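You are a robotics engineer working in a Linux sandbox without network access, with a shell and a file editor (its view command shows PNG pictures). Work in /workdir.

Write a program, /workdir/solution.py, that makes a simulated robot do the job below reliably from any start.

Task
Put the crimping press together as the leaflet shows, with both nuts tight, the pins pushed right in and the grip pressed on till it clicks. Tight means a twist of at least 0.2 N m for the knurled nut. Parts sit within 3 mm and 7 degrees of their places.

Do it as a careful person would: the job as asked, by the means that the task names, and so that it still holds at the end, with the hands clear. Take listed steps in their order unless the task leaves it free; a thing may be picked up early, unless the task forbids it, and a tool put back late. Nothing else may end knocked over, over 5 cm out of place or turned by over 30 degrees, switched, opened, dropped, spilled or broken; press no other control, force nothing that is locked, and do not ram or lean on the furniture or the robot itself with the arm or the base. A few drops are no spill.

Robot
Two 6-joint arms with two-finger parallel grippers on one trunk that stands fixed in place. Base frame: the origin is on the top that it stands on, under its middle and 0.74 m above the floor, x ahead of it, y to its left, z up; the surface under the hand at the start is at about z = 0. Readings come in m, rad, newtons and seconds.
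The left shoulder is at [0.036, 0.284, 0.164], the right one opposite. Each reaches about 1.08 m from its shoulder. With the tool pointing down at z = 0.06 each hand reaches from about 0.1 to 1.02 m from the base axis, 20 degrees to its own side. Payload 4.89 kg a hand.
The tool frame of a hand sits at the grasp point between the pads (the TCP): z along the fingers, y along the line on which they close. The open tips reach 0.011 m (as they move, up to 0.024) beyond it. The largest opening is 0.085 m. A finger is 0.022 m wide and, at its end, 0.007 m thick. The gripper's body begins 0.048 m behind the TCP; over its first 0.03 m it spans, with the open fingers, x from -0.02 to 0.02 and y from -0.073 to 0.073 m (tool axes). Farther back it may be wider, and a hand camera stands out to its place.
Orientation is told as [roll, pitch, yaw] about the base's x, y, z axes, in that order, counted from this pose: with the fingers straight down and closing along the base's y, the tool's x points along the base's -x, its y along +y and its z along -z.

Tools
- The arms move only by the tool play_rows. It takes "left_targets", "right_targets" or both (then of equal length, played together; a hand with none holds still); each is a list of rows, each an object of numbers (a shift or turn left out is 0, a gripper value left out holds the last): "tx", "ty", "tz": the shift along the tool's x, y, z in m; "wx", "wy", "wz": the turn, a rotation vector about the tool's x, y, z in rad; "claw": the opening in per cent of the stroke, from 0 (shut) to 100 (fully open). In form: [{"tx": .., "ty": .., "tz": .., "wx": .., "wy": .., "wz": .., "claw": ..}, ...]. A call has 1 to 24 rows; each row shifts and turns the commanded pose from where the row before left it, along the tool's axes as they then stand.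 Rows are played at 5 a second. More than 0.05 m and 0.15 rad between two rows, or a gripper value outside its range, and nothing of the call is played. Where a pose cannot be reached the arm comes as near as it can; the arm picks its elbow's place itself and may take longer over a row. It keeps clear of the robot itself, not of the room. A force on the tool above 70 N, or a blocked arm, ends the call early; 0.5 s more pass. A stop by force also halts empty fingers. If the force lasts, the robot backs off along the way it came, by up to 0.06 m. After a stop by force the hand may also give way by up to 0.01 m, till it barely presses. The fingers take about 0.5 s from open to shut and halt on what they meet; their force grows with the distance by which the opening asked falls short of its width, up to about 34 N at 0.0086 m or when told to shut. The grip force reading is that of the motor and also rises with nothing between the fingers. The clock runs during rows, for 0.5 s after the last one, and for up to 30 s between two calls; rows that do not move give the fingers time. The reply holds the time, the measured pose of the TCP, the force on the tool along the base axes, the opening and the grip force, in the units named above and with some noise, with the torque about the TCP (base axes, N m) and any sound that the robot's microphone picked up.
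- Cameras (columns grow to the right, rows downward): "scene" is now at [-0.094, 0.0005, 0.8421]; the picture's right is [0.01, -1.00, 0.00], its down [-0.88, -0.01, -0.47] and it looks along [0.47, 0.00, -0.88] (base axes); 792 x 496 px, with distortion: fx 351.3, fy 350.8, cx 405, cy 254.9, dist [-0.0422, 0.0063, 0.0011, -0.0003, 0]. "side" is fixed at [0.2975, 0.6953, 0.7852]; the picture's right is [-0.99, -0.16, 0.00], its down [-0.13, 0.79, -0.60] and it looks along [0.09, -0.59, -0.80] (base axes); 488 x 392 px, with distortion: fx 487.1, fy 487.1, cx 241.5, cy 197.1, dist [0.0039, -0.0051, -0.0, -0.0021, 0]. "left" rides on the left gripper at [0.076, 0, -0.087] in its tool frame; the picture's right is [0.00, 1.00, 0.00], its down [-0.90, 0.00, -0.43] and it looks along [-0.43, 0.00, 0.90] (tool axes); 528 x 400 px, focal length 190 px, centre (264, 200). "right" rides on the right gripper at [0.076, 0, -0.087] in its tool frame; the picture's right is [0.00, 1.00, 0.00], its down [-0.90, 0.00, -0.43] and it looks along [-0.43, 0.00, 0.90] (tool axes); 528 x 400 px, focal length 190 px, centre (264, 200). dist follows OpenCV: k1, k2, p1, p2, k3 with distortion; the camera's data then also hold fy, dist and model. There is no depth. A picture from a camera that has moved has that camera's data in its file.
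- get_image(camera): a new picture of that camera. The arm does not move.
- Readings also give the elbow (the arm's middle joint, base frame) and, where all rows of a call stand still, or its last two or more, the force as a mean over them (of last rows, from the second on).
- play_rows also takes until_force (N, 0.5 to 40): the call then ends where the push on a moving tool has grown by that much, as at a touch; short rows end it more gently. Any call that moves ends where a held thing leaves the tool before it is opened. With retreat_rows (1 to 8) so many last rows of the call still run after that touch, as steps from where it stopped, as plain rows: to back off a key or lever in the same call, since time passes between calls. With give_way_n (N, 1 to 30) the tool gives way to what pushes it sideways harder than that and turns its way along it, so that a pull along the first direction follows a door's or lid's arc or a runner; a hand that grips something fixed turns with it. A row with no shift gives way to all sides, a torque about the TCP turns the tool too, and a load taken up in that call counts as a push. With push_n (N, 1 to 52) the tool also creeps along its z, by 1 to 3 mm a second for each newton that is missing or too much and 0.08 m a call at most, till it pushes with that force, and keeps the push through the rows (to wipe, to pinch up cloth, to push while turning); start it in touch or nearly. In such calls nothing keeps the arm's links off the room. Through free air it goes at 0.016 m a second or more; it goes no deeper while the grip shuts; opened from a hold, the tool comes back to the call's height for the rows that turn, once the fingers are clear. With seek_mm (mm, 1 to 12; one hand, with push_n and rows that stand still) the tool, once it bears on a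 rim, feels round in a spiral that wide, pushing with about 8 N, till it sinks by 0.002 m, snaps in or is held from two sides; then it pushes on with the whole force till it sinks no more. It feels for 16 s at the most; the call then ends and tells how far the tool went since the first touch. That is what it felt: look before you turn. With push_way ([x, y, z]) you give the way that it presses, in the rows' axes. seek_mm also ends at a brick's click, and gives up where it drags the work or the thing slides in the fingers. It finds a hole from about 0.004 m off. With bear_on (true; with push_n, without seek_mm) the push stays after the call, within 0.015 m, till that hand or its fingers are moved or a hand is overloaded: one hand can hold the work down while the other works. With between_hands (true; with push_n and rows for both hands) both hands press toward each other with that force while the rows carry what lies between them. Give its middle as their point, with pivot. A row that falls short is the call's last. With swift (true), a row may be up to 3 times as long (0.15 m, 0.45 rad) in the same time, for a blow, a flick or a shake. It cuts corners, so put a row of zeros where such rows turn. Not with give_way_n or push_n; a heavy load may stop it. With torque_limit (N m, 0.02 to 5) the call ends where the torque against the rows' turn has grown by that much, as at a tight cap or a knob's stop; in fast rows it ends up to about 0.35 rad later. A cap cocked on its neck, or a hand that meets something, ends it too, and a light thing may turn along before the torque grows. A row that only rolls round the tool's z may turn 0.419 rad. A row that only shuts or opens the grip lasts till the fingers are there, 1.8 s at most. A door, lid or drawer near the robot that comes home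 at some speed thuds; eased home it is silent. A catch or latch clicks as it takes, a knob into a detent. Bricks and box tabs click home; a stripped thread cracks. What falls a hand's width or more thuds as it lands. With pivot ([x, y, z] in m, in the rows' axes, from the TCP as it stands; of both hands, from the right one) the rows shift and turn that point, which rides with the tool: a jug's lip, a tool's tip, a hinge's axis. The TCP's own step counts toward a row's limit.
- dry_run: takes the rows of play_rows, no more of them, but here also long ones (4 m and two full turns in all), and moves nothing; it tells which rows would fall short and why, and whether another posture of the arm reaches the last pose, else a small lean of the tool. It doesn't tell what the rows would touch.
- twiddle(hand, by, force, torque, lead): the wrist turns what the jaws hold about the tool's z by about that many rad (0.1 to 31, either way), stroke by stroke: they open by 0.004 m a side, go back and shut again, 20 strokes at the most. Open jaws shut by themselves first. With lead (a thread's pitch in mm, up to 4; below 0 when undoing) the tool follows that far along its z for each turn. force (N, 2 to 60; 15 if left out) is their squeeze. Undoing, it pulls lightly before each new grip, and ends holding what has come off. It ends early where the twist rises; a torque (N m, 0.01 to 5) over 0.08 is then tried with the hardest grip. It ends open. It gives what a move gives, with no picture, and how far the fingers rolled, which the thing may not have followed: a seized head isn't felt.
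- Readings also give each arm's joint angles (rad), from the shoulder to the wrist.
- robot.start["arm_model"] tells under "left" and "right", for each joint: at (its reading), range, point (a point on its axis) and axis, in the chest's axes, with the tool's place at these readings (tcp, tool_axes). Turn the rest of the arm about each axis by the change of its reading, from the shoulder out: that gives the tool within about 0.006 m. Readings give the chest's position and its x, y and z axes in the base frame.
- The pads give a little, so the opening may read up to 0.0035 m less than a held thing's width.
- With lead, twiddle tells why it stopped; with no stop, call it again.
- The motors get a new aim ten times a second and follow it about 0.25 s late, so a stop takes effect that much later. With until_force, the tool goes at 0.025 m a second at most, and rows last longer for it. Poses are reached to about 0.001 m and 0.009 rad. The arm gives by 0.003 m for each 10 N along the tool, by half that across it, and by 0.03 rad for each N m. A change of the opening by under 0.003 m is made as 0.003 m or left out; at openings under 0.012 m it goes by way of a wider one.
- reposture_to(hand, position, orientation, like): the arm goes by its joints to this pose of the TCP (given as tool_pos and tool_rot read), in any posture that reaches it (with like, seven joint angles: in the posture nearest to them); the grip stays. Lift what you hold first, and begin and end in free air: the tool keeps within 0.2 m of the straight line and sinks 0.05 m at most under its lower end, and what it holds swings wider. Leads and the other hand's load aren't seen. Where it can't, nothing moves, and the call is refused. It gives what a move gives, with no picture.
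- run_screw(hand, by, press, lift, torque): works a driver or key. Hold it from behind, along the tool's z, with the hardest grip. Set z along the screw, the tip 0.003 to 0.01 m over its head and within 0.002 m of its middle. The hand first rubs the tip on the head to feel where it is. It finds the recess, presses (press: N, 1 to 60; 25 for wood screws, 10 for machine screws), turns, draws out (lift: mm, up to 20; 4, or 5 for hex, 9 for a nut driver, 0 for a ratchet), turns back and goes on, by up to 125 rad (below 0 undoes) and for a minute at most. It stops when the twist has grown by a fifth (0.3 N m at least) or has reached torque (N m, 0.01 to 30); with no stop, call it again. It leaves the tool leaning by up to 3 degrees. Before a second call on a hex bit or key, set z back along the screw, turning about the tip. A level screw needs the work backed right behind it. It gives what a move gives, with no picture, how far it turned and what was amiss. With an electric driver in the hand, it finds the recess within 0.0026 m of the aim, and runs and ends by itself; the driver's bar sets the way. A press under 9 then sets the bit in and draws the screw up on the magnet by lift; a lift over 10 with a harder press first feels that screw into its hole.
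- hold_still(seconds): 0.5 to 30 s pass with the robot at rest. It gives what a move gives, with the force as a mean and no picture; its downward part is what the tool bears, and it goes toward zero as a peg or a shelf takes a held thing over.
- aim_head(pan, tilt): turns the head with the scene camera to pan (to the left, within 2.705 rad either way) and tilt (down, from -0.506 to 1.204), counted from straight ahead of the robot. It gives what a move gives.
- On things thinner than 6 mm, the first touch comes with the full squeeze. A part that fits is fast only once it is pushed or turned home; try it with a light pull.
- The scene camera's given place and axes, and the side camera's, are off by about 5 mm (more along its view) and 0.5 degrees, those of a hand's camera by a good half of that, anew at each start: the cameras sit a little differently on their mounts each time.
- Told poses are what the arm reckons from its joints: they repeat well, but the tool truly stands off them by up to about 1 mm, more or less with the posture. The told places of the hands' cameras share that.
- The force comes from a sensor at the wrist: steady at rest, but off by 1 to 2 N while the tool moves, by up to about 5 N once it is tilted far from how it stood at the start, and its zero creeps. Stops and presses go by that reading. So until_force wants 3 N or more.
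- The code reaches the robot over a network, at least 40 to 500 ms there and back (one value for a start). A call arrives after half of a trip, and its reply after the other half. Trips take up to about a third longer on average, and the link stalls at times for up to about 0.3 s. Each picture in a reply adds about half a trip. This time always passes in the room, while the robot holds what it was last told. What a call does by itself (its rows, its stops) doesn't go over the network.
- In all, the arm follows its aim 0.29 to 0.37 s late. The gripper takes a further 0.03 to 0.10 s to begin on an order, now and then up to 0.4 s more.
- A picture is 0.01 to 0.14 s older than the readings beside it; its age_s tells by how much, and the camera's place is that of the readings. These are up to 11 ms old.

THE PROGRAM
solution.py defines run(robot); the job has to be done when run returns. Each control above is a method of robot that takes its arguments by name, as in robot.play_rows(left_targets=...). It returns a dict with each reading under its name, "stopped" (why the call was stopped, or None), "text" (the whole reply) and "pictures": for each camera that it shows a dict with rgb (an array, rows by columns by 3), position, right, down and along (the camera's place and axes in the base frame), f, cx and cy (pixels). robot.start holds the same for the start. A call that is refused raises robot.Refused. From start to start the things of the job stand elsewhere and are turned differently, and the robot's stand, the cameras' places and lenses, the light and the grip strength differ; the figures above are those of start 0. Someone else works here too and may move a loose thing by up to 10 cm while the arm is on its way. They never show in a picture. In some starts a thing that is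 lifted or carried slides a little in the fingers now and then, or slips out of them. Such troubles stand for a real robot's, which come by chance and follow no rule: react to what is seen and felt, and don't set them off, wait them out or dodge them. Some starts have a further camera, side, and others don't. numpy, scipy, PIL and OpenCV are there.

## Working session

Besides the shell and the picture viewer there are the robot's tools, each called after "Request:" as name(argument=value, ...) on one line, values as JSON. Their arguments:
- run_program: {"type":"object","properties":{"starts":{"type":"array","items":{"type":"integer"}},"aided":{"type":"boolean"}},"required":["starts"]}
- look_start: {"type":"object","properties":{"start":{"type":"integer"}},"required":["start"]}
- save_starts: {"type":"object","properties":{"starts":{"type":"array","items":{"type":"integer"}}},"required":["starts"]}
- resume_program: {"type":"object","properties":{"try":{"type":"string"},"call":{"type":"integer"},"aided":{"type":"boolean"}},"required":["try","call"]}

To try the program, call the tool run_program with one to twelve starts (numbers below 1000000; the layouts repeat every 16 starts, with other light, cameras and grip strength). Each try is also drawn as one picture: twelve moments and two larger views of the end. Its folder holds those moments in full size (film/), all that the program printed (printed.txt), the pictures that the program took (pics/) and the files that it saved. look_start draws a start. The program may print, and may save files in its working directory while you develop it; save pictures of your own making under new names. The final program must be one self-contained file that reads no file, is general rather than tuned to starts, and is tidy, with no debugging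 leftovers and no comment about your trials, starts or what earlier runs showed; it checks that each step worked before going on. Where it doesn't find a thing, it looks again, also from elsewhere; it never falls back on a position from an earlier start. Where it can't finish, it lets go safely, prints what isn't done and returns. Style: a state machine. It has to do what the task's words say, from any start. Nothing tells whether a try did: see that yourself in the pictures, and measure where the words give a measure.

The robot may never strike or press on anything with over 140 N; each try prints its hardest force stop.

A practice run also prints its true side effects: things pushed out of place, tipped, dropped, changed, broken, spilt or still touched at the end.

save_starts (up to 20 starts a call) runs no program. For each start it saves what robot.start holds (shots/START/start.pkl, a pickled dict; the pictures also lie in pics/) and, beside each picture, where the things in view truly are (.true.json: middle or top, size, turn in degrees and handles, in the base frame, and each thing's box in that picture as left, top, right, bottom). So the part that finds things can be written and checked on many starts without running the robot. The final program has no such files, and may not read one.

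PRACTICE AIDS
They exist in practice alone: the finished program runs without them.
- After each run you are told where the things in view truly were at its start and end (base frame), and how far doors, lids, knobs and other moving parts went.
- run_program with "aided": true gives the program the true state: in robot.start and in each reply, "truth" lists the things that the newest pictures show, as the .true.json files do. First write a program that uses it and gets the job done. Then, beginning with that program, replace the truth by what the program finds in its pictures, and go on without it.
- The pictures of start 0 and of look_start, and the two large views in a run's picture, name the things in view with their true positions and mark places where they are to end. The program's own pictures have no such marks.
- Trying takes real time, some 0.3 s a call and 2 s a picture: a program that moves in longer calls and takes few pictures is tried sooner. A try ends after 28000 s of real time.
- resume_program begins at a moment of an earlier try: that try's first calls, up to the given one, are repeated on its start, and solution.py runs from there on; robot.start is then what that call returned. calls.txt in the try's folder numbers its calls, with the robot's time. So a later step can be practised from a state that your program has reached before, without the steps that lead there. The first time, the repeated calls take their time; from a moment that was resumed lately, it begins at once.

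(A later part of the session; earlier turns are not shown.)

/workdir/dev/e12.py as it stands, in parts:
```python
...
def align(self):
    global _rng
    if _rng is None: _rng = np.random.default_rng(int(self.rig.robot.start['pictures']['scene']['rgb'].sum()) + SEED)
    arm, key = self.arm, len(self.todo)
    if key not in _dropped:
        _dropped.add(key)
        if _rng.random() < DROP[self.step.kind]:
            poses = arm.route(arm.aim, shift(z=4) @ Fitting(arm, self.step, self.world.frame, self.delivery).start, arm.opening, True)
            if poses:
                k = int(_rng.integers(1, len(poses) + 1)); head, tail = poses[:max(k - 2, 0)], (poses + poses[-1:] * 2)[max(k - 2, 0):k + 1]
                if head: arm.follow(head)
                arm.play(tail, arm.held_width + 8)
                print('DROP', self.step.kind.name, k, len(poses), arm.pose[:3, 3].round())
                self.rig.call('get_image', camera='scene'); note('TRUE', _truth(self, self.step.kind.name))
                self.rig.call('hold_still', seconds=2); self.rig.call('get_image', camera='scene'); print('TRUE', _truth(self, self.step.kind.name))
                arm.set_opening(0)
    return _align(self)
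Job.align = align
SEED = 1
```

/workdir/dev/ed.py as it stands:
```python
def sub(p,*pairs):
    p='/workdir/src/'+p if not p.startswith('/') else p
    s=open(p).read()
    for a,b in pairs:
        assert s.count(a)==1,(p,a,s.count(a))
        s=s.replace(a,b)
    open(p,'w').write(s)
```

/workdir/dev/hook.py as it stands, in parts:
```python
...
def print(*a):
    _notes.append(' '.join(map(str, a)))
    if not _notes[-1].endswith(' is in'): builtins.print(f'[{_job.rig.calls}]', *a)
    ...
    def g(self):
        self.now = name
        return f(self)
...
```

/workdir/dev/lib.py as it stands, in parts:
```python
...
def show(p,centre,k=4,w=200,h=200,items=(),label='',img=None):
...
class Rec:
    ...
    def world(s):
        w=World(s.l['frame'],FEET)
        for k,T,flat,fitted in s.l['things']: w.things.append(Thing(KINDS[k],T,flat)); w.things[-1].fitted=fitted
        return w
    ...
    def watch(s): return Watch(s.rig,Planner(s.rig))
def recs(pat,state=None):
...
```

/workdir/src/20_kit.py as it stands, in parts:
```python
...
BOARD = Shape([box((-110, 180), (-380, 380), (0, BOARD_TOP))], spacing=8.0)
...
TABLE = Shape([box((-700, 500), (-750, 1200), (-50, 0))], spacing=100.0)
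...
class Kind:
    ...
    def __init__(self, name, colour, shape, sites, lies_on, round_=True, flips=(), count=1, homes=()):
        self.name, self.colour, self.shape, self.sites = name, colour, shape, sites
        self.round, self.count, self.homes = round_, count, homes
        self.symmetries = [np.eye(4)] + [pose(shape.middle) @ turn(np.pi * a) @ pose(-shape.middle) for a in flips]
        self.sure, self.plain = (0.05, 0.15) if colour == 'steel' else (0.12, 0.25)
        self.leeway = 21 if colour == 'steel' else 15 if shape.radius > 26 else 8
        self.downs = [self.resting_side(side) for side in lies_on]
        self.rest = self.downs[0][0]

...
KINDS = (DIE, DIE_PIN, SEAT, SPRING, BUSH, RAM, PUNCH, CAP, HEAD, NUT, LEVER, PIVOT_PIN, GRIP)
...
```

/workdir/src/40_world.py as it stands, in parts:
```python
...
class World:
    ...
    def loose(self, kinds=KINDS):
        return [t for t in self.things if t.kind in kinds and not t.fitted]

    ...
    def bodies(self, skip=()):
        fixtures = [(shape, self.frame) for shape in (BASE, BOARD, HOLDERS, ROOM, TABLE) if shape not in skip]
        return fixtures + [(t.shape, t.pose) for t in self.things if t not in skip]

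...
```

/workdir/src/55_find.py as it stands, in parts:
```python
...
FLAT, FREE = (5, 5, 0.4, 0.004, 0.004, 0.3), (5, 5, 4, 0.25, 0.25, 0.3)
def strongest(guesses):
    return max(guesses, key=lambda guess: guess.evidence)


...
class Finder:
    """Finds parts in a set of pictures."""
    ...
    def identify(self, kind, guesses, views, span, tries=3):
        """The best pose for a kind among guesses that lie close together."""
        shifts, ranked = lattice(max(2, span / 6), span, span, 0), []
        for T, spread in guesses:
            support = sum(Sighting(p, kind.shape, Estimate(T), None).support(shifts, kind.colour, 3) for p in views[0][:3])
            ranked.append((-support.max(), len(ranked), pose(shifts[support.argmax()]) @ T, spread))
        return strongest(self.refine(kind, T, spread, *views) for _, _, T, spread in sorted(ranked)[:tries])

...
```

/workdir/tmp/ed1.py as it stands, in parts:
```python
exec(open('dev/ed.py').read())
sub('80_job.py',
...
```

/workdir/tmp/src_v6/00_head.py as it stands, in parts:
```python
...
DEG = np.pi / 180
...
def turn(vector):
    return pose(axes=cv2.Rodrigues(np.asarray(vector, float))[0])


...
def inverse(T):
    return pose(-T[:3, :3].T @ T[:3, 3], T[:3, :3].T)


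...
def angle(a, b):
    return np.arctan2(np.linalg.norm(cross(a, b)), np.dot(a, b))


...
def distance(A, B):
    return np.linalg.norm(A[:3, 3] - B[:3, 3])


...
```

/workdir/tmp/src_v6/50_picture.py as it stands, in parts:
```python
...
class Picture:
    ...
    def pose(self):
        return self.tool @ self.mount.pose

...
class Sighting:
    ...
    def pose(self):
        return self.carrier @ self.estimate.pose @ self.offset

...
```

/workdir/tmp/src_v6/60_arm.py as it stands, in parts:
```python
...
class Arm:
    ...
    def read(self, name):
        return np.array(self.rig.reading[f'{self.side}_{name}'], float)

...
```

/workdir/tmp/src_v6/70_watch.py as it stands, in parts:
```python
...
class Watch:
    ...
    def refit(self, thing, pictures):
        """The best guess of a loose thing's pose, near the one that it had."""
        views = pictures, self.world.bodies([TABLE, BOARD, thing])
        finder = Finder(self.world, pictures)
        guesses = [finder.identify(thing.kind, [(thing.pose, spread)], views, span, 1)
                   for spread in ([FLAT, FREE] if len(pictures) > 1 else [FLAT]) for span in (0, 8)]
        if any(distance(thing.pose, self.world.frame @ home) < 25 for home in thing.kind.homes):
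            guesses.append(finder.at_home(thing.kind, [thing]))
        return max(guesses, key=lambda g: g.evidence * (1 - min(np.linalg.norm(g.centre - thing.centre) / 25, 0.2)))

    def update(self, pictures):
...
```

Request:
run_program(starts=[128,129,130,131,132,133,134,135], aided=true)

```text
start 128: the program ran to its end; ended at 276 s after 119 calls; force stops 0; side effects: none; picture: runs/024_start128/film.png
truly, at the start (base frame, m): anvil die middle [0.225, 0.086, 0.02], turned 84.0 degrees; die pin middle [0.463, 0.215, 0.057], turned -90.0 degrees; spring seat middle [0.222, 0.377, 0.015], turned -91.0 degrees; return spring middle [0.279, -0.133, 0.029], turned -119.0 degrees; guide bush middle [0.392, -0.013, 0.019], turned 88.0 degrees; spring seat middle [0.243, 0.325, 0.015], turned -141.0 degrees; return spring middle [0.329, 0.178, 0.029], turned -148.0 degrees; guide bush middle [0.438, 0.164, 0.019], turned -158.0 degrees; ram plate middle [0.392, 0.407, 0.017], turned -6.0 degrees; crimping punch middle [0.537, 0.284, 0.007], turned -117.0 degrees; thrust cap middle [0.224, -0.278, 0.025], turned -80.0 degrees; press head middle [0.472, 0.008, 0.029], turned -93.0 degrees; cam lever middle [0.435, -0.196, 0.047], turned -90.0 degrees; pivot pin middle [0.35, -0.14, 0.025], turned -90.0 degrees; knurled nut middle [0.2, -0.133, 0.01], turned -70.0 degrees; knurled nut middle [0.317, -0.19, 0.017], turned -26.0 degrees
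truly, at the end (base frame, m): anvil die middle [0.32, 0.035, 0.044], turned 89.0 degrees; die pin middle [0.294, 0.035, 0.049], turned 74.0 degrees; spring seat middle [0.222, 0.377, 0.015], turned -91.0 degrees; return spring middle [0.279, -0.133, 0.029], turned -119.0 degrees; guide bush middle [0.392, -0.013, 0.019], turned 88.0 degrees; spring seat middle [0.243, 0.325, 0.015], turned -141.0 degrees; return spring middle [0.329, 0.178, 0.029], turned -148.0 degrees; guide bush middle [0.438, 0.164, 0.019], turned -158.0 degrees; ram plate middle [0.392, 0.407, 0.017], turned -6.0 degrees; crimping punch middle [0.537, 0.284, 0.007], turned -117.0 degrees; thrust cap middle [0.224, -0.278, 0.025], turned -80.0 degrees; press head middle [0.472, 0.008, 0.029], turned -93.0 degrees; cam lever middle [0.435, -0.196, 0.047], turned -90.0 degrees; pivot pin middle [0.35, -0.14, 0.025], turned -90.0 degrees; knurled nut middle [0.2, -0.133, 0.009], turned -70.0 degrees; knurled nut middle [0.317, -0.19, 0.017], turned -26.0 degrees
[61] DROP die pin 4 11 [387. 115. 160.]
[64] TRUE [([464, 232, 62], 90)]
[65] ALIGN: the die pin slipped from the fingers
[87] the die pin has slid in the fingers
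[119] not done: spring seat, spring seat, return spring, return spring, guide bush, guide bush, ram plate, crimping punch, thrust cap, press head, knurled nut, knurled nut, cam lever, pivot pin, grip
[119] clock 276.1 real 528 cpu 66

start 129: the program ran to its end; ended at 181 s after 88 calls; force stops 0; side effects: none; picture: runs/024_start129/film.png
truly, at the start (base frame, m): anvil die middle [0.211, 0.154, 0.02], turned -65.0 degrees; die pin middle [0.463, 0.115, 0.057], turned -90.0 degrees; spring seat middle [0.314, 0.106, 0.015], turned -71.0 degrees; return spring middle [0.447, 0.264, 0.029], turned 167.0 degrees; guide bush middle [0.424, 0.125, 0.019], turned 151.0 degrees; spring seat middle [0.274, 0.151, 0.015], turned 67.0 degrees; return spring middle [0.325, 0.157, 0.029], turned -90.0 degrees; guide bush middle [0.449, 0.071, 0.019], turned 48.0 degrees; ram plate middle [0.256, 0.299, 0.017], turned 153.0 degrees; crimping punch middle [0.428, 0.176, 0.034], turned -176.0 degrees; thrust cap middle [0.213, -0.417, 0.025], turned 155.0 degrees; press head middle [0.395, -0.056, 0.029], turned 92.0 degrees; cam lever middle [0.435, -0.297, 0.047], turned -90.0 degrees; pivot pin middle [0.35, -0.24, 0.025], turned -90.0 degrees; knurled nut middle [0.199, -0.205, 0.009], turned -30.0 degrees; knurled nut middle [0.255, -0.28, 0.017], turned -90.0 degrees
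truly, at the end (base frame, m): anvil die middle [0.32, -0.065, 0.044], turned -90.0 degrees; die pin middle [0.294, -0.065, 0.035], turned -80.0 degrees; spring seat middle [0.314, 0.106, 0.015], turned -71.0 degrees; return spring middle [0.447, 0.264, 0.029], turned 167.0 degrees; guide bush middle [0.424, 0.125, 0.019], turned 151.0 degrees; spring seat middle [0.274, 0.151, 0.015], turned 67.0 degrees; return spring middle [0.325, 0.157, 0.029], turned -90.0 degrees; guide bush middle [0.449, 0.071, 0.019], turned 48.0 degrees; ram plate middle [0.256, 0.299, 0.017], turned 153.0 degrees; crimping punch middle [0.428, 0.176, 0.034], turned -176.0 degrees; thrust cap middle [0.213, -0.417, 0.025], turned 155.0 degrees; press head middle [0.395, -0.056, 0.029], turned 92.0 degrees; cam lever middle [0.435, -0.296, 0.047], turned -90.0 degrees; pivot pin middle [0.35, -0.24, 0.026], turned -90.0 degrees; knurled nut middle [0.199, -0.205, 0.009], turned -30.0 degrees; knurled nut middle [0.255, -0.28, 0.017], turned -90.0 degrees
[58] DROP die pin 11 11 [288. -64.  87.]
[61] TRUE [([294, -65, 35], 0)]
[62] ALIGN: the die pin slipped from the fingers
[70] the die pin has to be put in anew
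[88] not done: spring seat, spring seat, return spring, return spring, guide bush, guide bush, ram plate, crimping punch, thrust cap, press head, knurled nut, knurled nut, cam lever, pivot pin, grip
[88] clock 180.5 real 399 cpu 50

start 130: the program ran to its end; ended at 197 s after 89 calls; force stops 0; side effects: none; picture: runs/024_start130/film.png
truly, at the start (base frame, m): anvil die middle [0.423, 0.214, 0.02], turned 101.0 degrees; die pin middle [0.463, 0.115, 0.057], turned -90.0 degrees; spring seat middle [0.203, 0.08, 0.011], turned -19.0 degrees; return spring middle [0.308, -0.201, 0.029], turned 129.0 degrees; guide bush middle [0.388, -0.073, 0.019], turned -88.0 degrees; spring seat middle [0.242, 0.179, 0.015], turned -24.0 degrees; return spring middle [0.336, 0.145, 0.029], turned -136.0 degrees; guide bush middle [0.404, 0.035, 0.019], turned -148.0 degrees; ram plate middle [0.34, 0.292, 0.017], turned -82.0 degrees; crimping punch middle [0.512, 0.228, 0.025], turned 136.0 degrees; thrust cap middle [0.144, -0.327, 0.016], turned -180.0 degrees; press head middle [0.45, -0.065, 0.029], turned -90.0 degrees; cam lever middle [0.435, -0.297, 0.047], turned -90.0 degrees; pivot pin middle [0.35, -0.24, 0.025], turned -90.0 degrees; knurled nut middle [0.23, -0.104, 0.017], turned -41.0 degrees; knurled nut middle [0.283, -0.276, 0.017], turned 134.0 degrees
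truly, at the end (base frame, m): anvil die middle [0.32, -0.065, 0.044], turned 90.0 degrees; die pin middle [0.294, -0.065, 0.035], turned -80.0 degrees; spring seat middle [0.203, 0.08, 0.011], turned -19.0 degrees; return spring middle [0.308, -0.201, 0.029], turned 129.0 degrees; guide bush middle [0.388, -0.073, 0.019], turned -88.0 degrees; spring seat middle [0.242, 0.179, 0.015], turned -24.0 degrees; return spring middle [0.336, 0.145, 0.029], turned -136.0 degrees; guide bush middle [0.404, 0.035, 0.019], turned -148.0 degrees; ram plate middle [0.34, 0.292, 0.017], turned -81.0 degrees; crimping punch middle [0.512, 0.228, 0.025], turned 136.0 degrees; thrust cap middle [0.144, -0.327, 0.016], turned -180.0 degrees; press head middle [0.45, -0.065, 0.029], turned -90.0 degrees; cam lever middle [0.435, -0.297, 0.047], turned -90.0 degrees; pivot pin middle [0.35, -0.24, 0.026], turned -90.0 degrees; knurled nut middle [0.23, -0.104, 0.017], turned -41.0 degrees; knurled nut middle [0.283, -0.276, 0.017], turned 134.0 degrees
[57] DROP die pin 2 11 [436.  82. 160.]
[60] TRUE [([464, 115, 57], 0)]
[61] ALIGN: the die pin slipped from the fingers
[89] not done: spring seat, spring seat, return spring, return spring, guide bush, guide bush, ram plate, crimping punch, thrust cap, press head, knurled nut, knurled nut, cam lever, pivot pin, grip
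[89] clock 197.0 real 430 cpu 52

start 131: the program ran to its end; ended at 193 s after 90 calls; force stops 0; side effects: none; picture: runs/024_start131/film.png
truly, at the start (base frame, m): anvil die middle [0.22, 0.08, 0.02], turned 57.0 degrees; die pin middle [0.463, 0.115, 0.057], turned -90.0 degrees; spring seat middle [0.279, 0.079, 0.015], turned 138.0 degrees; return spring middle [0.512, 0.247, 0.02], turned 101.0 degrees; guide bush middle [0.429, 0.081, 0.019], turned -69.0 degrees; spring seat middle [0.214, 0.252, 0.015], turned -122.0 degrees; return spring middle [0.23, -0.037, 0.029], turned -46.0 degrees; guide bush middle [0.393, -0.074, 0.019], turned -122.0 degrees; ram plate middle [0.348, 0.321, 0.016], turned -23.0 degrees; crimping punch middle [0.324, 0.184, 0.034], turned 134.0 degrees; thrust cap middle [0.285, -0.342, 0.025], turned 146.0 degrees; press head middle [0.482, -0.166, 0.029], turned 89.0 degrees; cam lever middle [0.435, -0.296, 0.047], turned -90.0 degrees; pivot pin middle [0.35, -0.24, 0.025], turned -90.0 degrees; knurled nut middle [0.23, -0.104, 0.017], turned -102.0 degrees; knurled nut middle [0.249, -0.267, 0.017], turned -100.0 degrees
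truly, at the end (base frame, m): anvil die middle [0.32, -0.065, 0.044], turned 90.0 degrees; die pin middle [0.294, -0.065, 0.035], turned -81.0 degrees; spring seat middle [0.279, 0.079, 0.015], turned 138.0 degrees; return spring middle [0.512, 0.247, 0.02], turned 101.0 degrees; guide bush middle [0.429, 0.081, 0.019], turned -69.0 degrees; spring seat middle [0.214, 0.252, 0.015], turned -122.0 degrees; return spring middle [0.23, -0.037, 0.029], turned -46.0 degrees; guide bush middle [0.393, -0.074, 0.019], turned -122.0 degrees; ram plate middle [0.348, 0.321, 0.016], turned -23.0 degrees; crimping punch middle [0.324, 0.184, 0.034], turned 134.0 degrees; thrust cap middle [0.285, -0.342, 0.025], turned 146.0 degrees; press head middle [0.482, -0.166, 0.029], turned 89.0 degrees; cam lever middle [0.435, -0.296, 0.047], turned -90.0 degrees; pivot pin middle [0.35, -0.24, 0.026], turned -90.0 degrees; knurled nut middle [0.23, -0.104, 0.017], turned -102.0 degrees; knurled nut middle [0.249, -0.267, 0.017], turned -100.0 degrees
[57] DROP die pin 2 11 [437.  82. 162.]
[60] TRUE [([462, 116, 57], 0)]
[61] ALIGN: the die pin slipped from the fingers
[90] not done: spring seat, spring seat, return spring, return spring, guide bush, guide bush, ram plate, crimping punch, thrust cap, press head, knurled nut, knurled nut, cam lever, pivot pin, grip
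[90] clock 192.7 real 406 cpu 49

start 132: the program ran to its end; ended at 219 s after 93 calls; force stops 0; side effects: none; picture: runs/024_start132/film.png
truly, at the start (base frame, m): anvil die middle [0.202, 0.155, 0.02], turned 71.0 degrees; die pin middle [0.413, 0.115, 0.057], turned -90.0 degrees; spring seat middle [0.449, 0.206, 0.015], turned 158.0 degrees; return spring middle [0.484, 0.262, 0.011], turned 87.0 degrees; guide bush middle [0.351, -0.123, 0.019], turned 146.0 degrees; spring seat middle [0.389, 0.248, 0.015], turned 18.0 degrees; return spring middle [0.186, 0.253, 0.029], turned 0.0 degrees; guide bush middle [0.409, 0.081, 0.019], turned 66.0 degrees; ram plate middle [0.31, 0.339, 0.015], turned 109.0 degrees; crimping punch middle [0.263, 0.102, 0.034], turned 58.0 degrees; thrust cap middle [0.261, -0.418, 0.025], turned -103.0 degrees; press head middle [0.4, -0.065, 0.029], turned -90.0 degrees; cam lever middle [0.385, -0.297, 0.047], turned -90.0 degrees; pivot pin middle [0.3, -0.24, 0.025], turned -90.0 degrees; knurled nut middle [0.238, -0.216, 0.017], turned -176.0 degrees; knurled nut middle [0.205, -0.28, 0.017], turned -90.0 degrees
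truly, at the end (base frame, m): anvil die middle [0.27, -0.065, 0.044], turned 90.0 degrees; die pin middle [0.244, -0.065, 0.035], turned -77.0 degrees; spring seat middle [0.449, 0.206, 0.015], turned 158.0 degrees; return spring middle [0.484, 0.262, 0.011], turned 87.0 degrees; guide bush middle [0.351, -0.123, 0.019], turned 146.0 degrees; spring seat middle [0.389, 0.248, 0.015], turned 18.0 degrees; return spring middle [0.186, 0.253, 0.029], turned 0.0 degrees; guide bush middle [0.409, 0.081, 0.019], turned 66.0 degrees; ram plate middle [0.31, 0.339, 0.015], turned 109.0 degrees; crimping punch middle [0.263, 0.102, 0.034], turned 58.0 degrees; thrust cap middle [0.261, -0.418, 0.025], turned -102.0 degrees; press head middle [0.4, -0.065, 0.029], turned -90.0 degrees; cam lever middle [0.385, -0.296, 0.047], turned -90.0 degrees; pivot pin middle [0.299, -0.24, 0.026], turned -90.0 degrees; knurled nut middle [0.238, -0.216, 0.017], turned -176.0 degrees; knurled nut middle [0.205, -0.28, 0.017], turned -90.0 degrees
[58] DROP die pin 5 11 [307. -12. 162.]
[61] TRUE [([391, 77, 25], 0)]
[62] ALIGN: the die pin slipped from the fingers
[93] not done: spring seat, spring seat, return spring, return spring, guide bush, guide bush, ram plate, crimping punch, thrust cap, press head, knurled nut, knurled nut, cam lever, pivot pin, grip
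[93] clock 218.7 real 436 cpu 51

start 133: the program ran to its end; ended at 213 s after 94 calls; force stops 0; side effects: none; picture: runs/024_start133/film.png
truly, at the start (base frame, m): anvil die middle [0.275, 0.205, 0.02], turned -179.0 degrees; die pin middle [0.463, 0.215, 0.057], turned -90.0 degrees; spring seat middle [0.211, 0.008, 0.015], turned 168.0 degrees; return spring middle [0.235, 0.055, 0.029], turned 1.0 degrees; guide bush middle [0.491, 0.168, 0.019], turned 37.0 degrees; spring seat middle [0.423, 0.3, 0.015], turned 160.0 degrees; return spring middle [0.228, 0.135, 0.029], turned 123.0 degrees; guide bush middle [0.389, 0.18, 0.019], turned 42.0 degrees; ram plate middle [0.3, 0.403, 0.017], turned -49.0 degrees; crimping punch middle [0.199, 0.251, 0.025], turned 69.0 degrees; thrust cap middle [0.27, -0.272, 0.025], turned 25.0 degrees; press head middle [0.45, 0.035, 0.029], turned -90.0 degrees; cam lever middle [0.435, -0.197, 0.047], turned -90.0 degrees; pivot pin middle [0.35, -0.14, 0.025], turned -90.0 degrees; knurled nut middle [0.309, -0.097, 0.017], turned 107.0 degrees; knurled nut middle [0.245, -0.17, 0.017], turned 145.0 degrees
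truly, at the end (base frame, m): anvil die middle [0.32, 0.035, 0.044], turned -90.0 degrees; die pin middle [0.294, 0.035, 0.035], turned -64.0 degrees; spring seat middle [0.211, 0.008, 0.015], turned 168.0 degrees; return spring middle [0.235, 0.055, 0.029], turned 1.0 degrees; guide bush middle [0.491, 0.168, 0.019], turned 37.0 degrees; spring seat middle [0.423, 0.3, 0.015], turned 160.0 degrees; return spring middle [0.228, 0.135, 0.029], turned 123.0 degrees; guide bush middle [0.389, 0.18, 0.019], turned 42.0 degrees; ram plate middle [0.3, 0.403, 0.017], turned -49.0 degrees; crimping punch middle [0.199, 0.251, 0.025], turned 69.0 degrees; thrust cap middle [0.27, -0.272, 0.025], turned 25.0 degrees; press head middle [0.45, 0.035, 0.029], turned -90.0 degrees; cam lever middle [0.435, -0.197, 0.047], turned -90.0 degrees; pivot pin middle [0.35, -0.14, 0.026], turned -90.0 degrees; knurled nut middle [0.309, -0.097, 0.017], turned 107.0 degrees; knurled nut middle [0.245, -0.17, 0.017], turned 145.0 degrees
[58] DROP die pin 6 11 [323.  58. 161.]
[61] TRUE [([418, 145, 25], 0)]
[62] ALIGN: the die pin slipped from the fingers
[94] not done: spring seat, spring seat, return spring, return spring, guide bush, guide bush, ram plate, crimping punch, thrust cap, press head, knurled nut, knurled nut, cam lever, pivot pin, grip
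[94] clock 212.6 real 423 cpu 49

start 134: the program ran to its end; ended at 196 s after 92 calls; force stops 0; side effects: none; picture: runs/024_start134/film.png
truly, at the start (base frame, m): anvil die middle [0.223, -0.016, 0.02], turned 141.0 degrees; die pin middle [0.463, 0.115, 0.057], turned -90.0 degrees; spring seat middle [0.203, 0.09, 0.012], turned 57.0 degrees; return spring middle [0.325, 0.095, 0.029], turned -90.0 degrees; guide bush middle [0.488, 0.008, 0.019], turned -50.0 degrees; spring seat middle [0.425, 0.199, 0.015], turned 74.0 degrees; return spring middle [0.284, 0.074, 0.029], turned 95.0 degrees; guide bush middle [0.385, 0.12, 0.019], turned -19.0 degrees; ram plate middle [0.28, 0.284, 0.017], turned 145.0 degrees; crimping punch middle [0.481, 0.259, 0.034], turned -61.0 degrees; thrust cap middle [0.177, -0.399, 0.016], turned -55.0 degrees; press head middle [0.427, -0.099, 0.029], turned -90.0 degrees; cam lever middle [0.435, -0.297, 0.047], turned -90.0 degrees; pivot pin middle [0.35, -0.24, 0.025], turned -90.0 degrees; knurled nut middle [0.194, -0.249, 0.013], turned -89.0 degrees; knurled nut middle [0.231, -0.298, 0.017], turned -10.0 degrees
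truly, at the end (base frame, m): anvil die middle [0.32, -0.065, 0.044], turned 90.0 degrees; die pin middle [0.294, -0.065, 0.035], turned -36.0 degrees; spring seat middle [0.203, 0.09, 0.012], turned 57.0 degrees; return spring middle [0.325, 0.095, 0.029], turned -90.0 degrees; guide bush middle [0.488, 0.008, 0.019], turned -50.0 degrees; spring seat middle [0.425, 0.199, 0.015], turned 74.0 degrees; return spring middle [0.284, 0.074, 0.029], turned 95.0 degrees; guide bush middle [0.385, 0.12, 0.019], turned -19.0 degrees; ram plate middle [0.28, 0.284, 0.017], turned 145.0 degrees; crimping punch middle [0.481, 0.259, 0.034], turned -61.0 degrees; thrust cap middle [0.177, -0.399, 0.016], turned -55.0 degrees; press head middle [0.427, -0.099, 0.029], turned -90.0 degrees; cam lever middle [0.435, -0.296, 0.047], turned -90.0 degrees; pivot pin middle [0.35, -0.24, 0.026], turned -90.0 degrees; knurled nut middle [0.194, -0.249, 0.013], turned -89.0 degrees; knurled nut middle [0.231, -0.298, 0.017], turned -10.0 degrees
[59] DROP die pin 6 11 [323. -39. 161.]
[62] TRUE [([418, 48, 25], 0)]
[63] ALIGN: the die pin slipped from the fingers
[92] not done: spring seat, spring seat, return spring, return spring, guide bush, guide bush, ram plate, crimping punch, thrust cap, press head, knurled nut, knurled nut, cam lever, pivot pin, grip
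[92] clock 195.3 real 434 cpu 58

start 135: the program ran to its end; ended at 265 s after 117 calls; force stops 0; side effects: none; picture: runs/024_start135/film.png
truly, at the start (base frame, m): anvil die middle [0.231, 0.101, 0.02], turned 35.0 degrees; die pin middle [0.463, 0.115, 0.057], turned -90.0 degrees; spring seat middle [0.321, 0.061, 0.015], turned 85.0 degrees; return spring middle [0.221, 0.045, 0.029], turned 102.0 degrees; guide bush middle [0.403, -0.155, 0.019], turned 123.0 degrees; spring seat middle [0.229, 0.254, 0.015], turned -114.0 degrees; return spring middle [0.427, 0.204, 0.029], turned 43.0 degrees; guide bush middle [0.397, 0.139, 0.019], turned 11.0 degrees; ram plate middle [0.376, 0.291, 0.017], turned -29.0 degrees; crimping punch middle [0.51, 0.197, 0.025], turned -92.0 degrees; press head middle [0.45, -0.065, 0.029], turned -90.0 degrees; cam lever middle [0.435, -0.296, 0.047], turned -90.0 degrees; pivot pin middle [0.35, -0.24, 0.025], turned -90.0 degrees; knurled nut middle [0.214, -0.178, 0.017], turned 126.0 degrees; knurled nut middle [0.293, -0.259, 0.017], turned 81.0 degrees; lever grip middle [0.367, -0.334, 0.021], turned -57.0 degrees
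truly, at the end (base frame, m): anvil die middle [0.32, -0.065, 0.044], turned 90.0 degrees; die pin middle [0.294, -0.065, 0.035], turned 96.0 degrees; spring seat middle [0.321, 0.061, 0.015], turned 85.0 degrees; return spring middle [0.221, 0.045, 0.029], turned 102.0 degrees; guide bush middle [0.403, -0.155, 0.019], turned 123.0 degrees; spring seat middle [0.229, 0.254, 0.015], turned -114.0 degrees; return spring middle [0.427, 0.204, 0.029], turned 43.0 degrees; guide bush middle [0.397, 0.139, 0.019], turned 11.0 degrees; ram plate middle [0.376, 0.291, 0.017], turned -29.0 degrees; crimping punch middle [0.51, 0.197, 0.025], turned -92.0 degrees; press head middle [0.45, -0.065, 0.029], turned -90.0 degrees; cam lever middle [0.435, -0.296, 0.047], turned -90.0 degrees; pivot pin middle [0.35, -0.24, 0.026], turned -90.0 degrees; knurled nut middle [0.214, -0.178, 0.017], turned 126.0 degrees; knurled nut middle [0.293, -0.259, 0.017], turned 81.0 degrees; lever grip middle [0.367, -0.334, 0.021], turned -57.0 degrees
[58] DROP die pin 4 11 [385.  17. 161.]
[61] TRUE [([463, 133, 62], 90)]
[62] ALIGN: the die pin slipped from the fingers
[117] not done: spring seat, spring seat, return spring, return spring, guide bush, guide bush, ram plate, crimping punch, thrust cap, press head, knurled nut, knurled nut, cam lever, pivot pin, grip
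[117] clock 264.1 real 499 cpu 65
```

```bash
cd /workdir && sed -n '/DROP/,$p' runs/024_start128/notes.txt | cut -c1-170; cat > tmp/j5.py <<'E'
exec(open('/workdir/dev/lib.py').read())
rs=[r for r in recs(sys.argv[1]) if int(sys.argv[2])<=r.call<=int(sys.argv[3])]; ims=[]; name=sys.argv[4]
for r in rs[-12:]:
    tr=r.l['truth']; tr=tr['things'] if isinstance(tr,dict) else tr or []
    t=[t for t in tr if t['name']==name]
    if not t: continue
    c=1000*np.array(t[0]['centre']); items=[(th.shape,th.pose) for th in r.world.things if th.kind.name==name]
    if r.held: items.append((KINDS[r.held[0]].shape,r.l['tool']@r.held[1]))
    ims.append(show(r.picture,c,k=float(sys.argv[5]) if len(sys.argv)>5 else 3,w=300,h=260,items=items,label=f"{r.call} {r.state} {c.round()} {t[0]['tilt']}"))
ims+=[0*ims[0]]*(-len(ims)%6)
cv2.imwrite('tmp/a.png',np.vstack([np.hstack(ims[i:i+6]) for i in range(0,len(ims),6)]))
E
OMP_NUM_THREADS=1 python3 tmp/j5.py 024_start128 66 120 "die pin"
```

```text
DROP die pin 4 11 [387. 115. 160.]
  [62 144s] TRUE [([464, 232, 62], 90)]
TRUE [([464, 232, 62], 90)]
ALIGN: the die pin slipped from the fingers
  [74 168s] search [391.51 114.05 133.82] lacks []
  [74 168s] == die pin  left cost 15.4 hold 0.6 lean 8->80 short 6 [465. 246.  63.]
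  [78 188s] refit 2 83 0.3 [ 0.36 -0.15  0.49] 1.0 True
  [81 194s] grip 14.0 14 <[-0.21  0.32 -0.04] [-4  6 -3]> [-0.6  0.7  1. ] 43.4
  [84 201s] TRUE held [13.53  0.17 -0.99] tilt 179 0.1
  [84 201s] frame 0.33 [-0.    0.2  -0.19] [ 0.02 -0.58 -0.61]
  [84 201s] in hand 44 55 0.33 0.42 drift 0.8 <[-3.26 -0.09 -2.86] [-1 -3  1]>
  [86 206s] frame 0.38 [-0.17  0.29  0.12] [-0.14 -0.73  1.59]
  [86 206s] witness 70 93 0.33 0.41 <[-3.84  0.24  0.58] [  3 165  -1]>
the die pin has slid in the fingers
  [89 215s] advance 17 left 17.02 <[-0.01  0.28 -0.03] [4 6 0]> [ 0.8  2.2 -1.3] [-0.13  0.08  0.04]
  [90 217s] advance 10 left 10.12 <[-0.12  0.12 -0.34] [-5 -3 -1]> [ 0.9  2.2 -1.6] [-0.17  0.11  0.05]
  [91 218s] advance 4 left 4.32 <[-0.05  0.47 -0.15] [-5 -3 -2]> [ 1.   2.4 -1.6] [-0.16  0.12  0.07]
  [100 238s] search [463.28 215.58  40.79] lacks []
  [100 238s] == die pin  left cost 3.9 hold 1.4 lean 0->0 short 0.0 [464. 217.  58.]
  [105 252s] refit 2 92 0.44 [-0.13  0.41  0.17] 0.0 True
  [108 257s] grip 14.0 14 <[-0.15 -0.33 -0.22] [ 1 -1 -3]> [-0.6  0.9  0.7] 42.9
  [111 263s] TRUE held [  0.99  -0.62 -13.78] tilt 180 0.3
  [111 263s] frame 0.26 [0.21 0.12 0.14] [-1.23  0.04  1.76]
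  [111 263s] in hand 47 53 0.36 0.41 drift 3.7 <[ 9.94 -0.53 -6.  ] [  -8 -150  -13]>
  [113 266s] advance 17 left 17.06 <[ 0.29  0.18 -0.  ] [-4 -6 -3]> [-0.5  0.8 -0.2] [-0.11 -0.09 -0.03]
  [114 268s] advance 10 left 10.26 <[-0.61 -0.11  0.  ] [ 4  3 -3]> [-0.4  0.7  0.5] [-0.08 -0.07 -0.04]
  [115 270s] advance 4.0 left 4.26 <[-0.51  0.1   0.  ] [ 2  3 -3]> [-0.3  0.7  0.3] [-0.1  -0.05 -0.02]
  [116 273s] advance -11.0 left 0.46 <[-1.  -0.4  0. ] [ 2  3 -3]> [0.2 0.7 1.2] [-0.1  -0.04 -0.05]
  [119 276s] frame 0.24 [ 0.23 -0.23  0.12] [-0.56  0.01  1.11]
  [119 276s] check [55.73  0.5   0.2 ] [56.78  0.5   1.03]
the die pin is in
not done: spring seat, spring seat, return spring, return spring, guide bush, guide bush, ram plate, crimping punch, thrust cap, press head, knurled nut, knurled nut, cam
```

View /workdir/tmp/a.png

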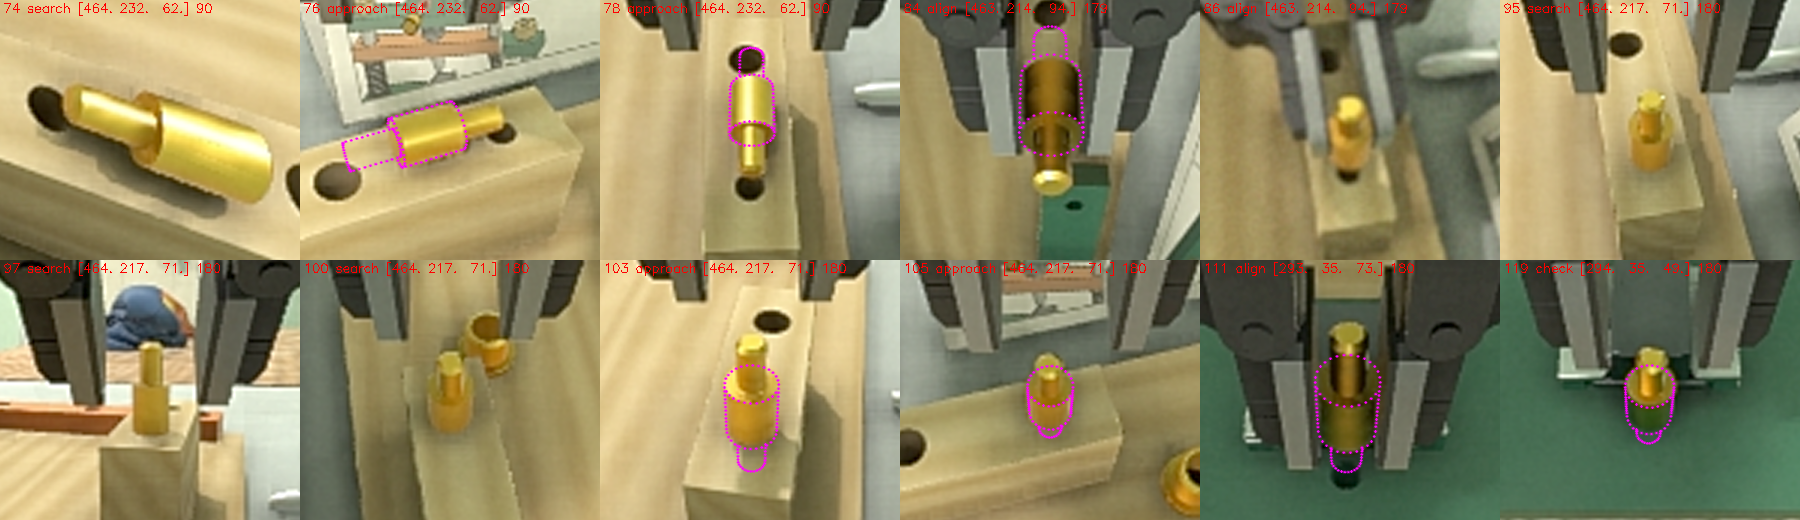

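```bash
cd /workdir && python3 - <<'E'
exec(open('dev/ed.py').read())
sub('20_kit.py',
("""        self.sure, self.plain =""","""        bulk = pose(max(shape.bounds, key=lambda ends: np.prod(ends[1] - ends[0])).mean(0))
        self.reversals = [bulk @ turn(np.pi * X) @ inverse(bulk)] * (round_ and not flips)
        self.sure, self.plain ="""))
sub('70_watch.py',
('''        """The best guess of a loose thing's pose, near the one that it had."""
''','''        """The best guess of a loose thing's pose: near the one that it had, or that one end for end."""
'''),
('''        if any(distance(thing.pose, self.world.frame @ home) < 25''','''        guesses += [finder.identify(thing.kind, [(thing.pose @ R, FREE)], views, 4, 1) for R in thing.kind.reversals if len(pictures) > 1]
        if any(distance(thing.pose, self.world.frame @ home) < 25'''))
E
cat > tmp/j6.py <<'E'
exec(open('/workdir/dev/lib.py').read())
from collections import defaultdict
res=defaultdict(list)
for pat in sys.argv[1:]:
  for d in sorted(glob.glob(f'/workdir/runs/{pat}_start*')):
    rs=recs(os.path.basename(d))
    for a,b in zip(rs,rs[1:]):
        if a.state==b.state=='approach' and a.l['target']==b.l['target'] and b.call-a.call<6:
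            kind=KINDS[b.l['target']]
            if not kind.reversals: continue
            w=b.world; th=min(w.loose([kind]),key=lambda t:np.linalg.norm(t.centre-b.l['tool'][:3,3])); pics=[a.picture,b.picture]
            R=kind.reversals; kind.reversals=[]; g=b.watch.refit(th,pics); kind.reversals=R
            r=Finder(w,pics).identify(kind,[(th.pose@R[0],FREE)],(pics,w.bodies([TABLE,BOARD,th])),4,1)
            f=lambda g:g.evidence*(1-min(np.linalg.norm(g.centre-th.centre)/25,0.2))
            q=f(r)/max(f(g),1); res[kind.name].append(round(q,2))
            if q>0.8: print(b.name,kind.name,round(g.evidence),round(r.evidence),round(g.share,2),round(q,2),round(angle(th.pose[:3,2],Z)/DEG),flush=True)
for k,v in res.items(): print(k,len(v),np.sort(v)[::-1][:8])
E
export OMP_NUM_THREADS=1; (python3 tmp/j6.py 017 018 019 020 022 > tmp/o1.txt 2>&1 & python3 tmp/j6.py 023 024 > tmp/o2.txt 2>&1; wait); cat tmp/o1.txt tmp/o2.txt
```

```text
Traceback (most recent call last):
  File "/workdir/tmp/j6.py", line 6, in <module>
    rs=recs(os.path.basename(d))
  File "<string>", line 92, in recs
AssertionError
024s128c78 die pin 83 121 0.3 1.19 88
024s128c105 die pin 92 118 0.44 1.05 0
guide bush 8 [  0.37   0.26   0.26   0.19   0.18   0.11   0.06 -46.05]
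crimping punch 8 [ 0.07  0.02  0.01 -0.   -0.01 -0.02 -0.04 -0.04]
thrust cap 8 [0.2  0.19 0.18 0.18 0.17 0.17 0.17 0.17]
knurled nut 15 [0.65 0.6  0.6  0.58 0.57 0.57 0.56 0.54]
pivot pin 10 [0.27 0.26 0.24 0.24 0.23 0.21 0.2  0.19]
die pin 18 [1.19 1.05 0.52 0.48 0.48 0.41 0.41 0.4 ]
grip 2 [0.18 0.14]
```

```bash
cd /workdir && python3 - <<'E'
exec(open('dev/ed.py').read())
sub('70_watch.py',
('''        guesses += [finder.identify(thing.kind, [(thing.pose @ R, FREE)], views, 4, 1) for R in thing.kind.reversals if len(pictures) > 1]
''',''),
('''        return max(guesses, key=lambda g: g.evidence * (1 - min(np.linalg.norm(g.centre - thing.centre) / 25, 0.2)))
''','''        best = max(guesses, key=lambda g: g.evidence * (1 - min(np.linalg.norm(g.centre - thing.centre) / 25, 0.2)))
        reversals = thing.kind.reversals if len(pictures) > 1 else []
        return strongest([best] + [finder.identify(thing.kind, [(best.pose @ R, FREE)], views, 4, 1) for R in reversals])
'''))
E
python3 dev/mk.py 024_start128 1 stop=2 dev/e12.py; sed -n 1,40p dev/mk.py; grep -c . runs/022_start107/calls.txt; grep -n "== cam lever" runs/022_start*/notes.txt | cut -c1-140
```

```text
/workdir/runs/024_start128 call 53
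2322 lines
#!/usr/bin/env python3
"""mk.py [run_dir done] [stop=N] [extra.py]: build solution.py with the dev hook; prints the call to resume from."""
import sys,glob,pickle,base64,ast
a=sys.argv[1:]; s=''.join(open(f).read() for f in sorted(glob.glob('/workdir/src/*.py')))+open('/workdir/dev/hook.py').read()
for x in [x for x in a if x.startswith('stop=')]: s=s.replace('STOP_AT = 99','STOP_AT = '+x[5:]); a.remove(x)
for x in [x for x in a if x.startswith('skip=')]: s=s.replace('SKIP = []','SKIP = ['+x[5:]+']'); a.remove(x)
for x in [x for x in a if x.endswith('.py')]: s+='\n'+open(x).read(); a.remove(x)
if a:
    d=glob.glob(f'/workdir/runs/{a[0]}*')[0]; snaps=[k for k in pickle.load(open(d+'/dev.pkl','rb'))['snaps'] if k['done']==int(a[1])]
    k=snaps[int(a[2]) if len(a)>2 else 0]
    s=s.replace('RESUME = None','RESUME = '+repr(base64.b64encode(pickle.dumps(k)).decode())); print(d,'call',k['calls'])
ast.parse(s); open('/workdir/solution.py','w').write(s); print(s.count('\n'),'lines')
448
runs/022_start100/notes.txt:213:  [358 762s] == cam lever  right cost 3.5 hold 0.0 lean 0->0 short 0.0 [ 386. -296.   46.]
runs/022_start107/notes.txt:218:  [381 871s] == cam lever  right cost 3.7 hold 0.0 lean 0->0 short 0.0 [ 436. -296.   46.]
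runs/022_start108/notes.txt:208:  [354 764s] == cam lever  right cost 3.7 hold 0.0 lean 0->0 short 0.0 [ 436. -296.   46.]
runs/022_start110/notes.txt:231:  [397 834s] == cam lever  right cost 3.8 hold 0.0 lean 0->0 short 0.0 [ 436. -196.   45.]
runs/022_start111/notes.txt:228:  [380 762s] == cam lever  right cost 3.8 hold 0.0 lean 0->0 short 0.0 [ 435. -196.   45.]
runs/022_start112/notes.txt:229:  [442 1055s] == cam lever  right cost 3.8 hold 0.0 lean 0->0 short 0.0 [ 435. -196.   46.]
runs/022_start114/notes.txt:206:  [347 753s] == cam lever  right cost 3.7 hold 0.0 lean 0->0 short 0.0 [ 436. -296.   46.]
runs/022_start115/notes.txt:227:  [389 891s] == cam lever  right cost 3.7 hold 0.0 lean 0->0 short 0.0 [ 436. -296.   45.]
runs/022_start121/notes.txt:214:  [366 717s] == cam lever  right cost 3.7 hold 0.0 lean 0->0 short 0.0 [ 435. -246.   45.]
runs/022_start125/notes.txt:248:  [468 1132s] == cam lever  right cost 3.7 hold 0.0 lean 0->0 short 0.0 [ 436. -296.   46.]
runs/022_start132/notes.txt:216:  [360 807s] == cam lever  right cost 3.4 hold 0.0 lean 0->0 short 0.0 [ 386. -296.   45.]
runs/022_start136/notes.txt:212:  [367 750s] == cam lever  right cost 3.7 hold 0.0 lean 0->0 short 0.0 [ 436. -297.   45.]
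```

```bash
cd /workdir && sed -i 's/DROP.update({.*})/DROP.update({LEVER: 1.0, DIE_PIN: 0.6, PIVOT_PIN: 0.0})/; s/SEED = 1/SEED = 2/; s/k = int(_rng.integers(1, len(poses) + 1))/k = int(_rng.integers(3, len(poses) + 2))/' dev/e12.py && python3 dev/mk.py stop=15 dev/e12.py
```

```text
2322 lines
```

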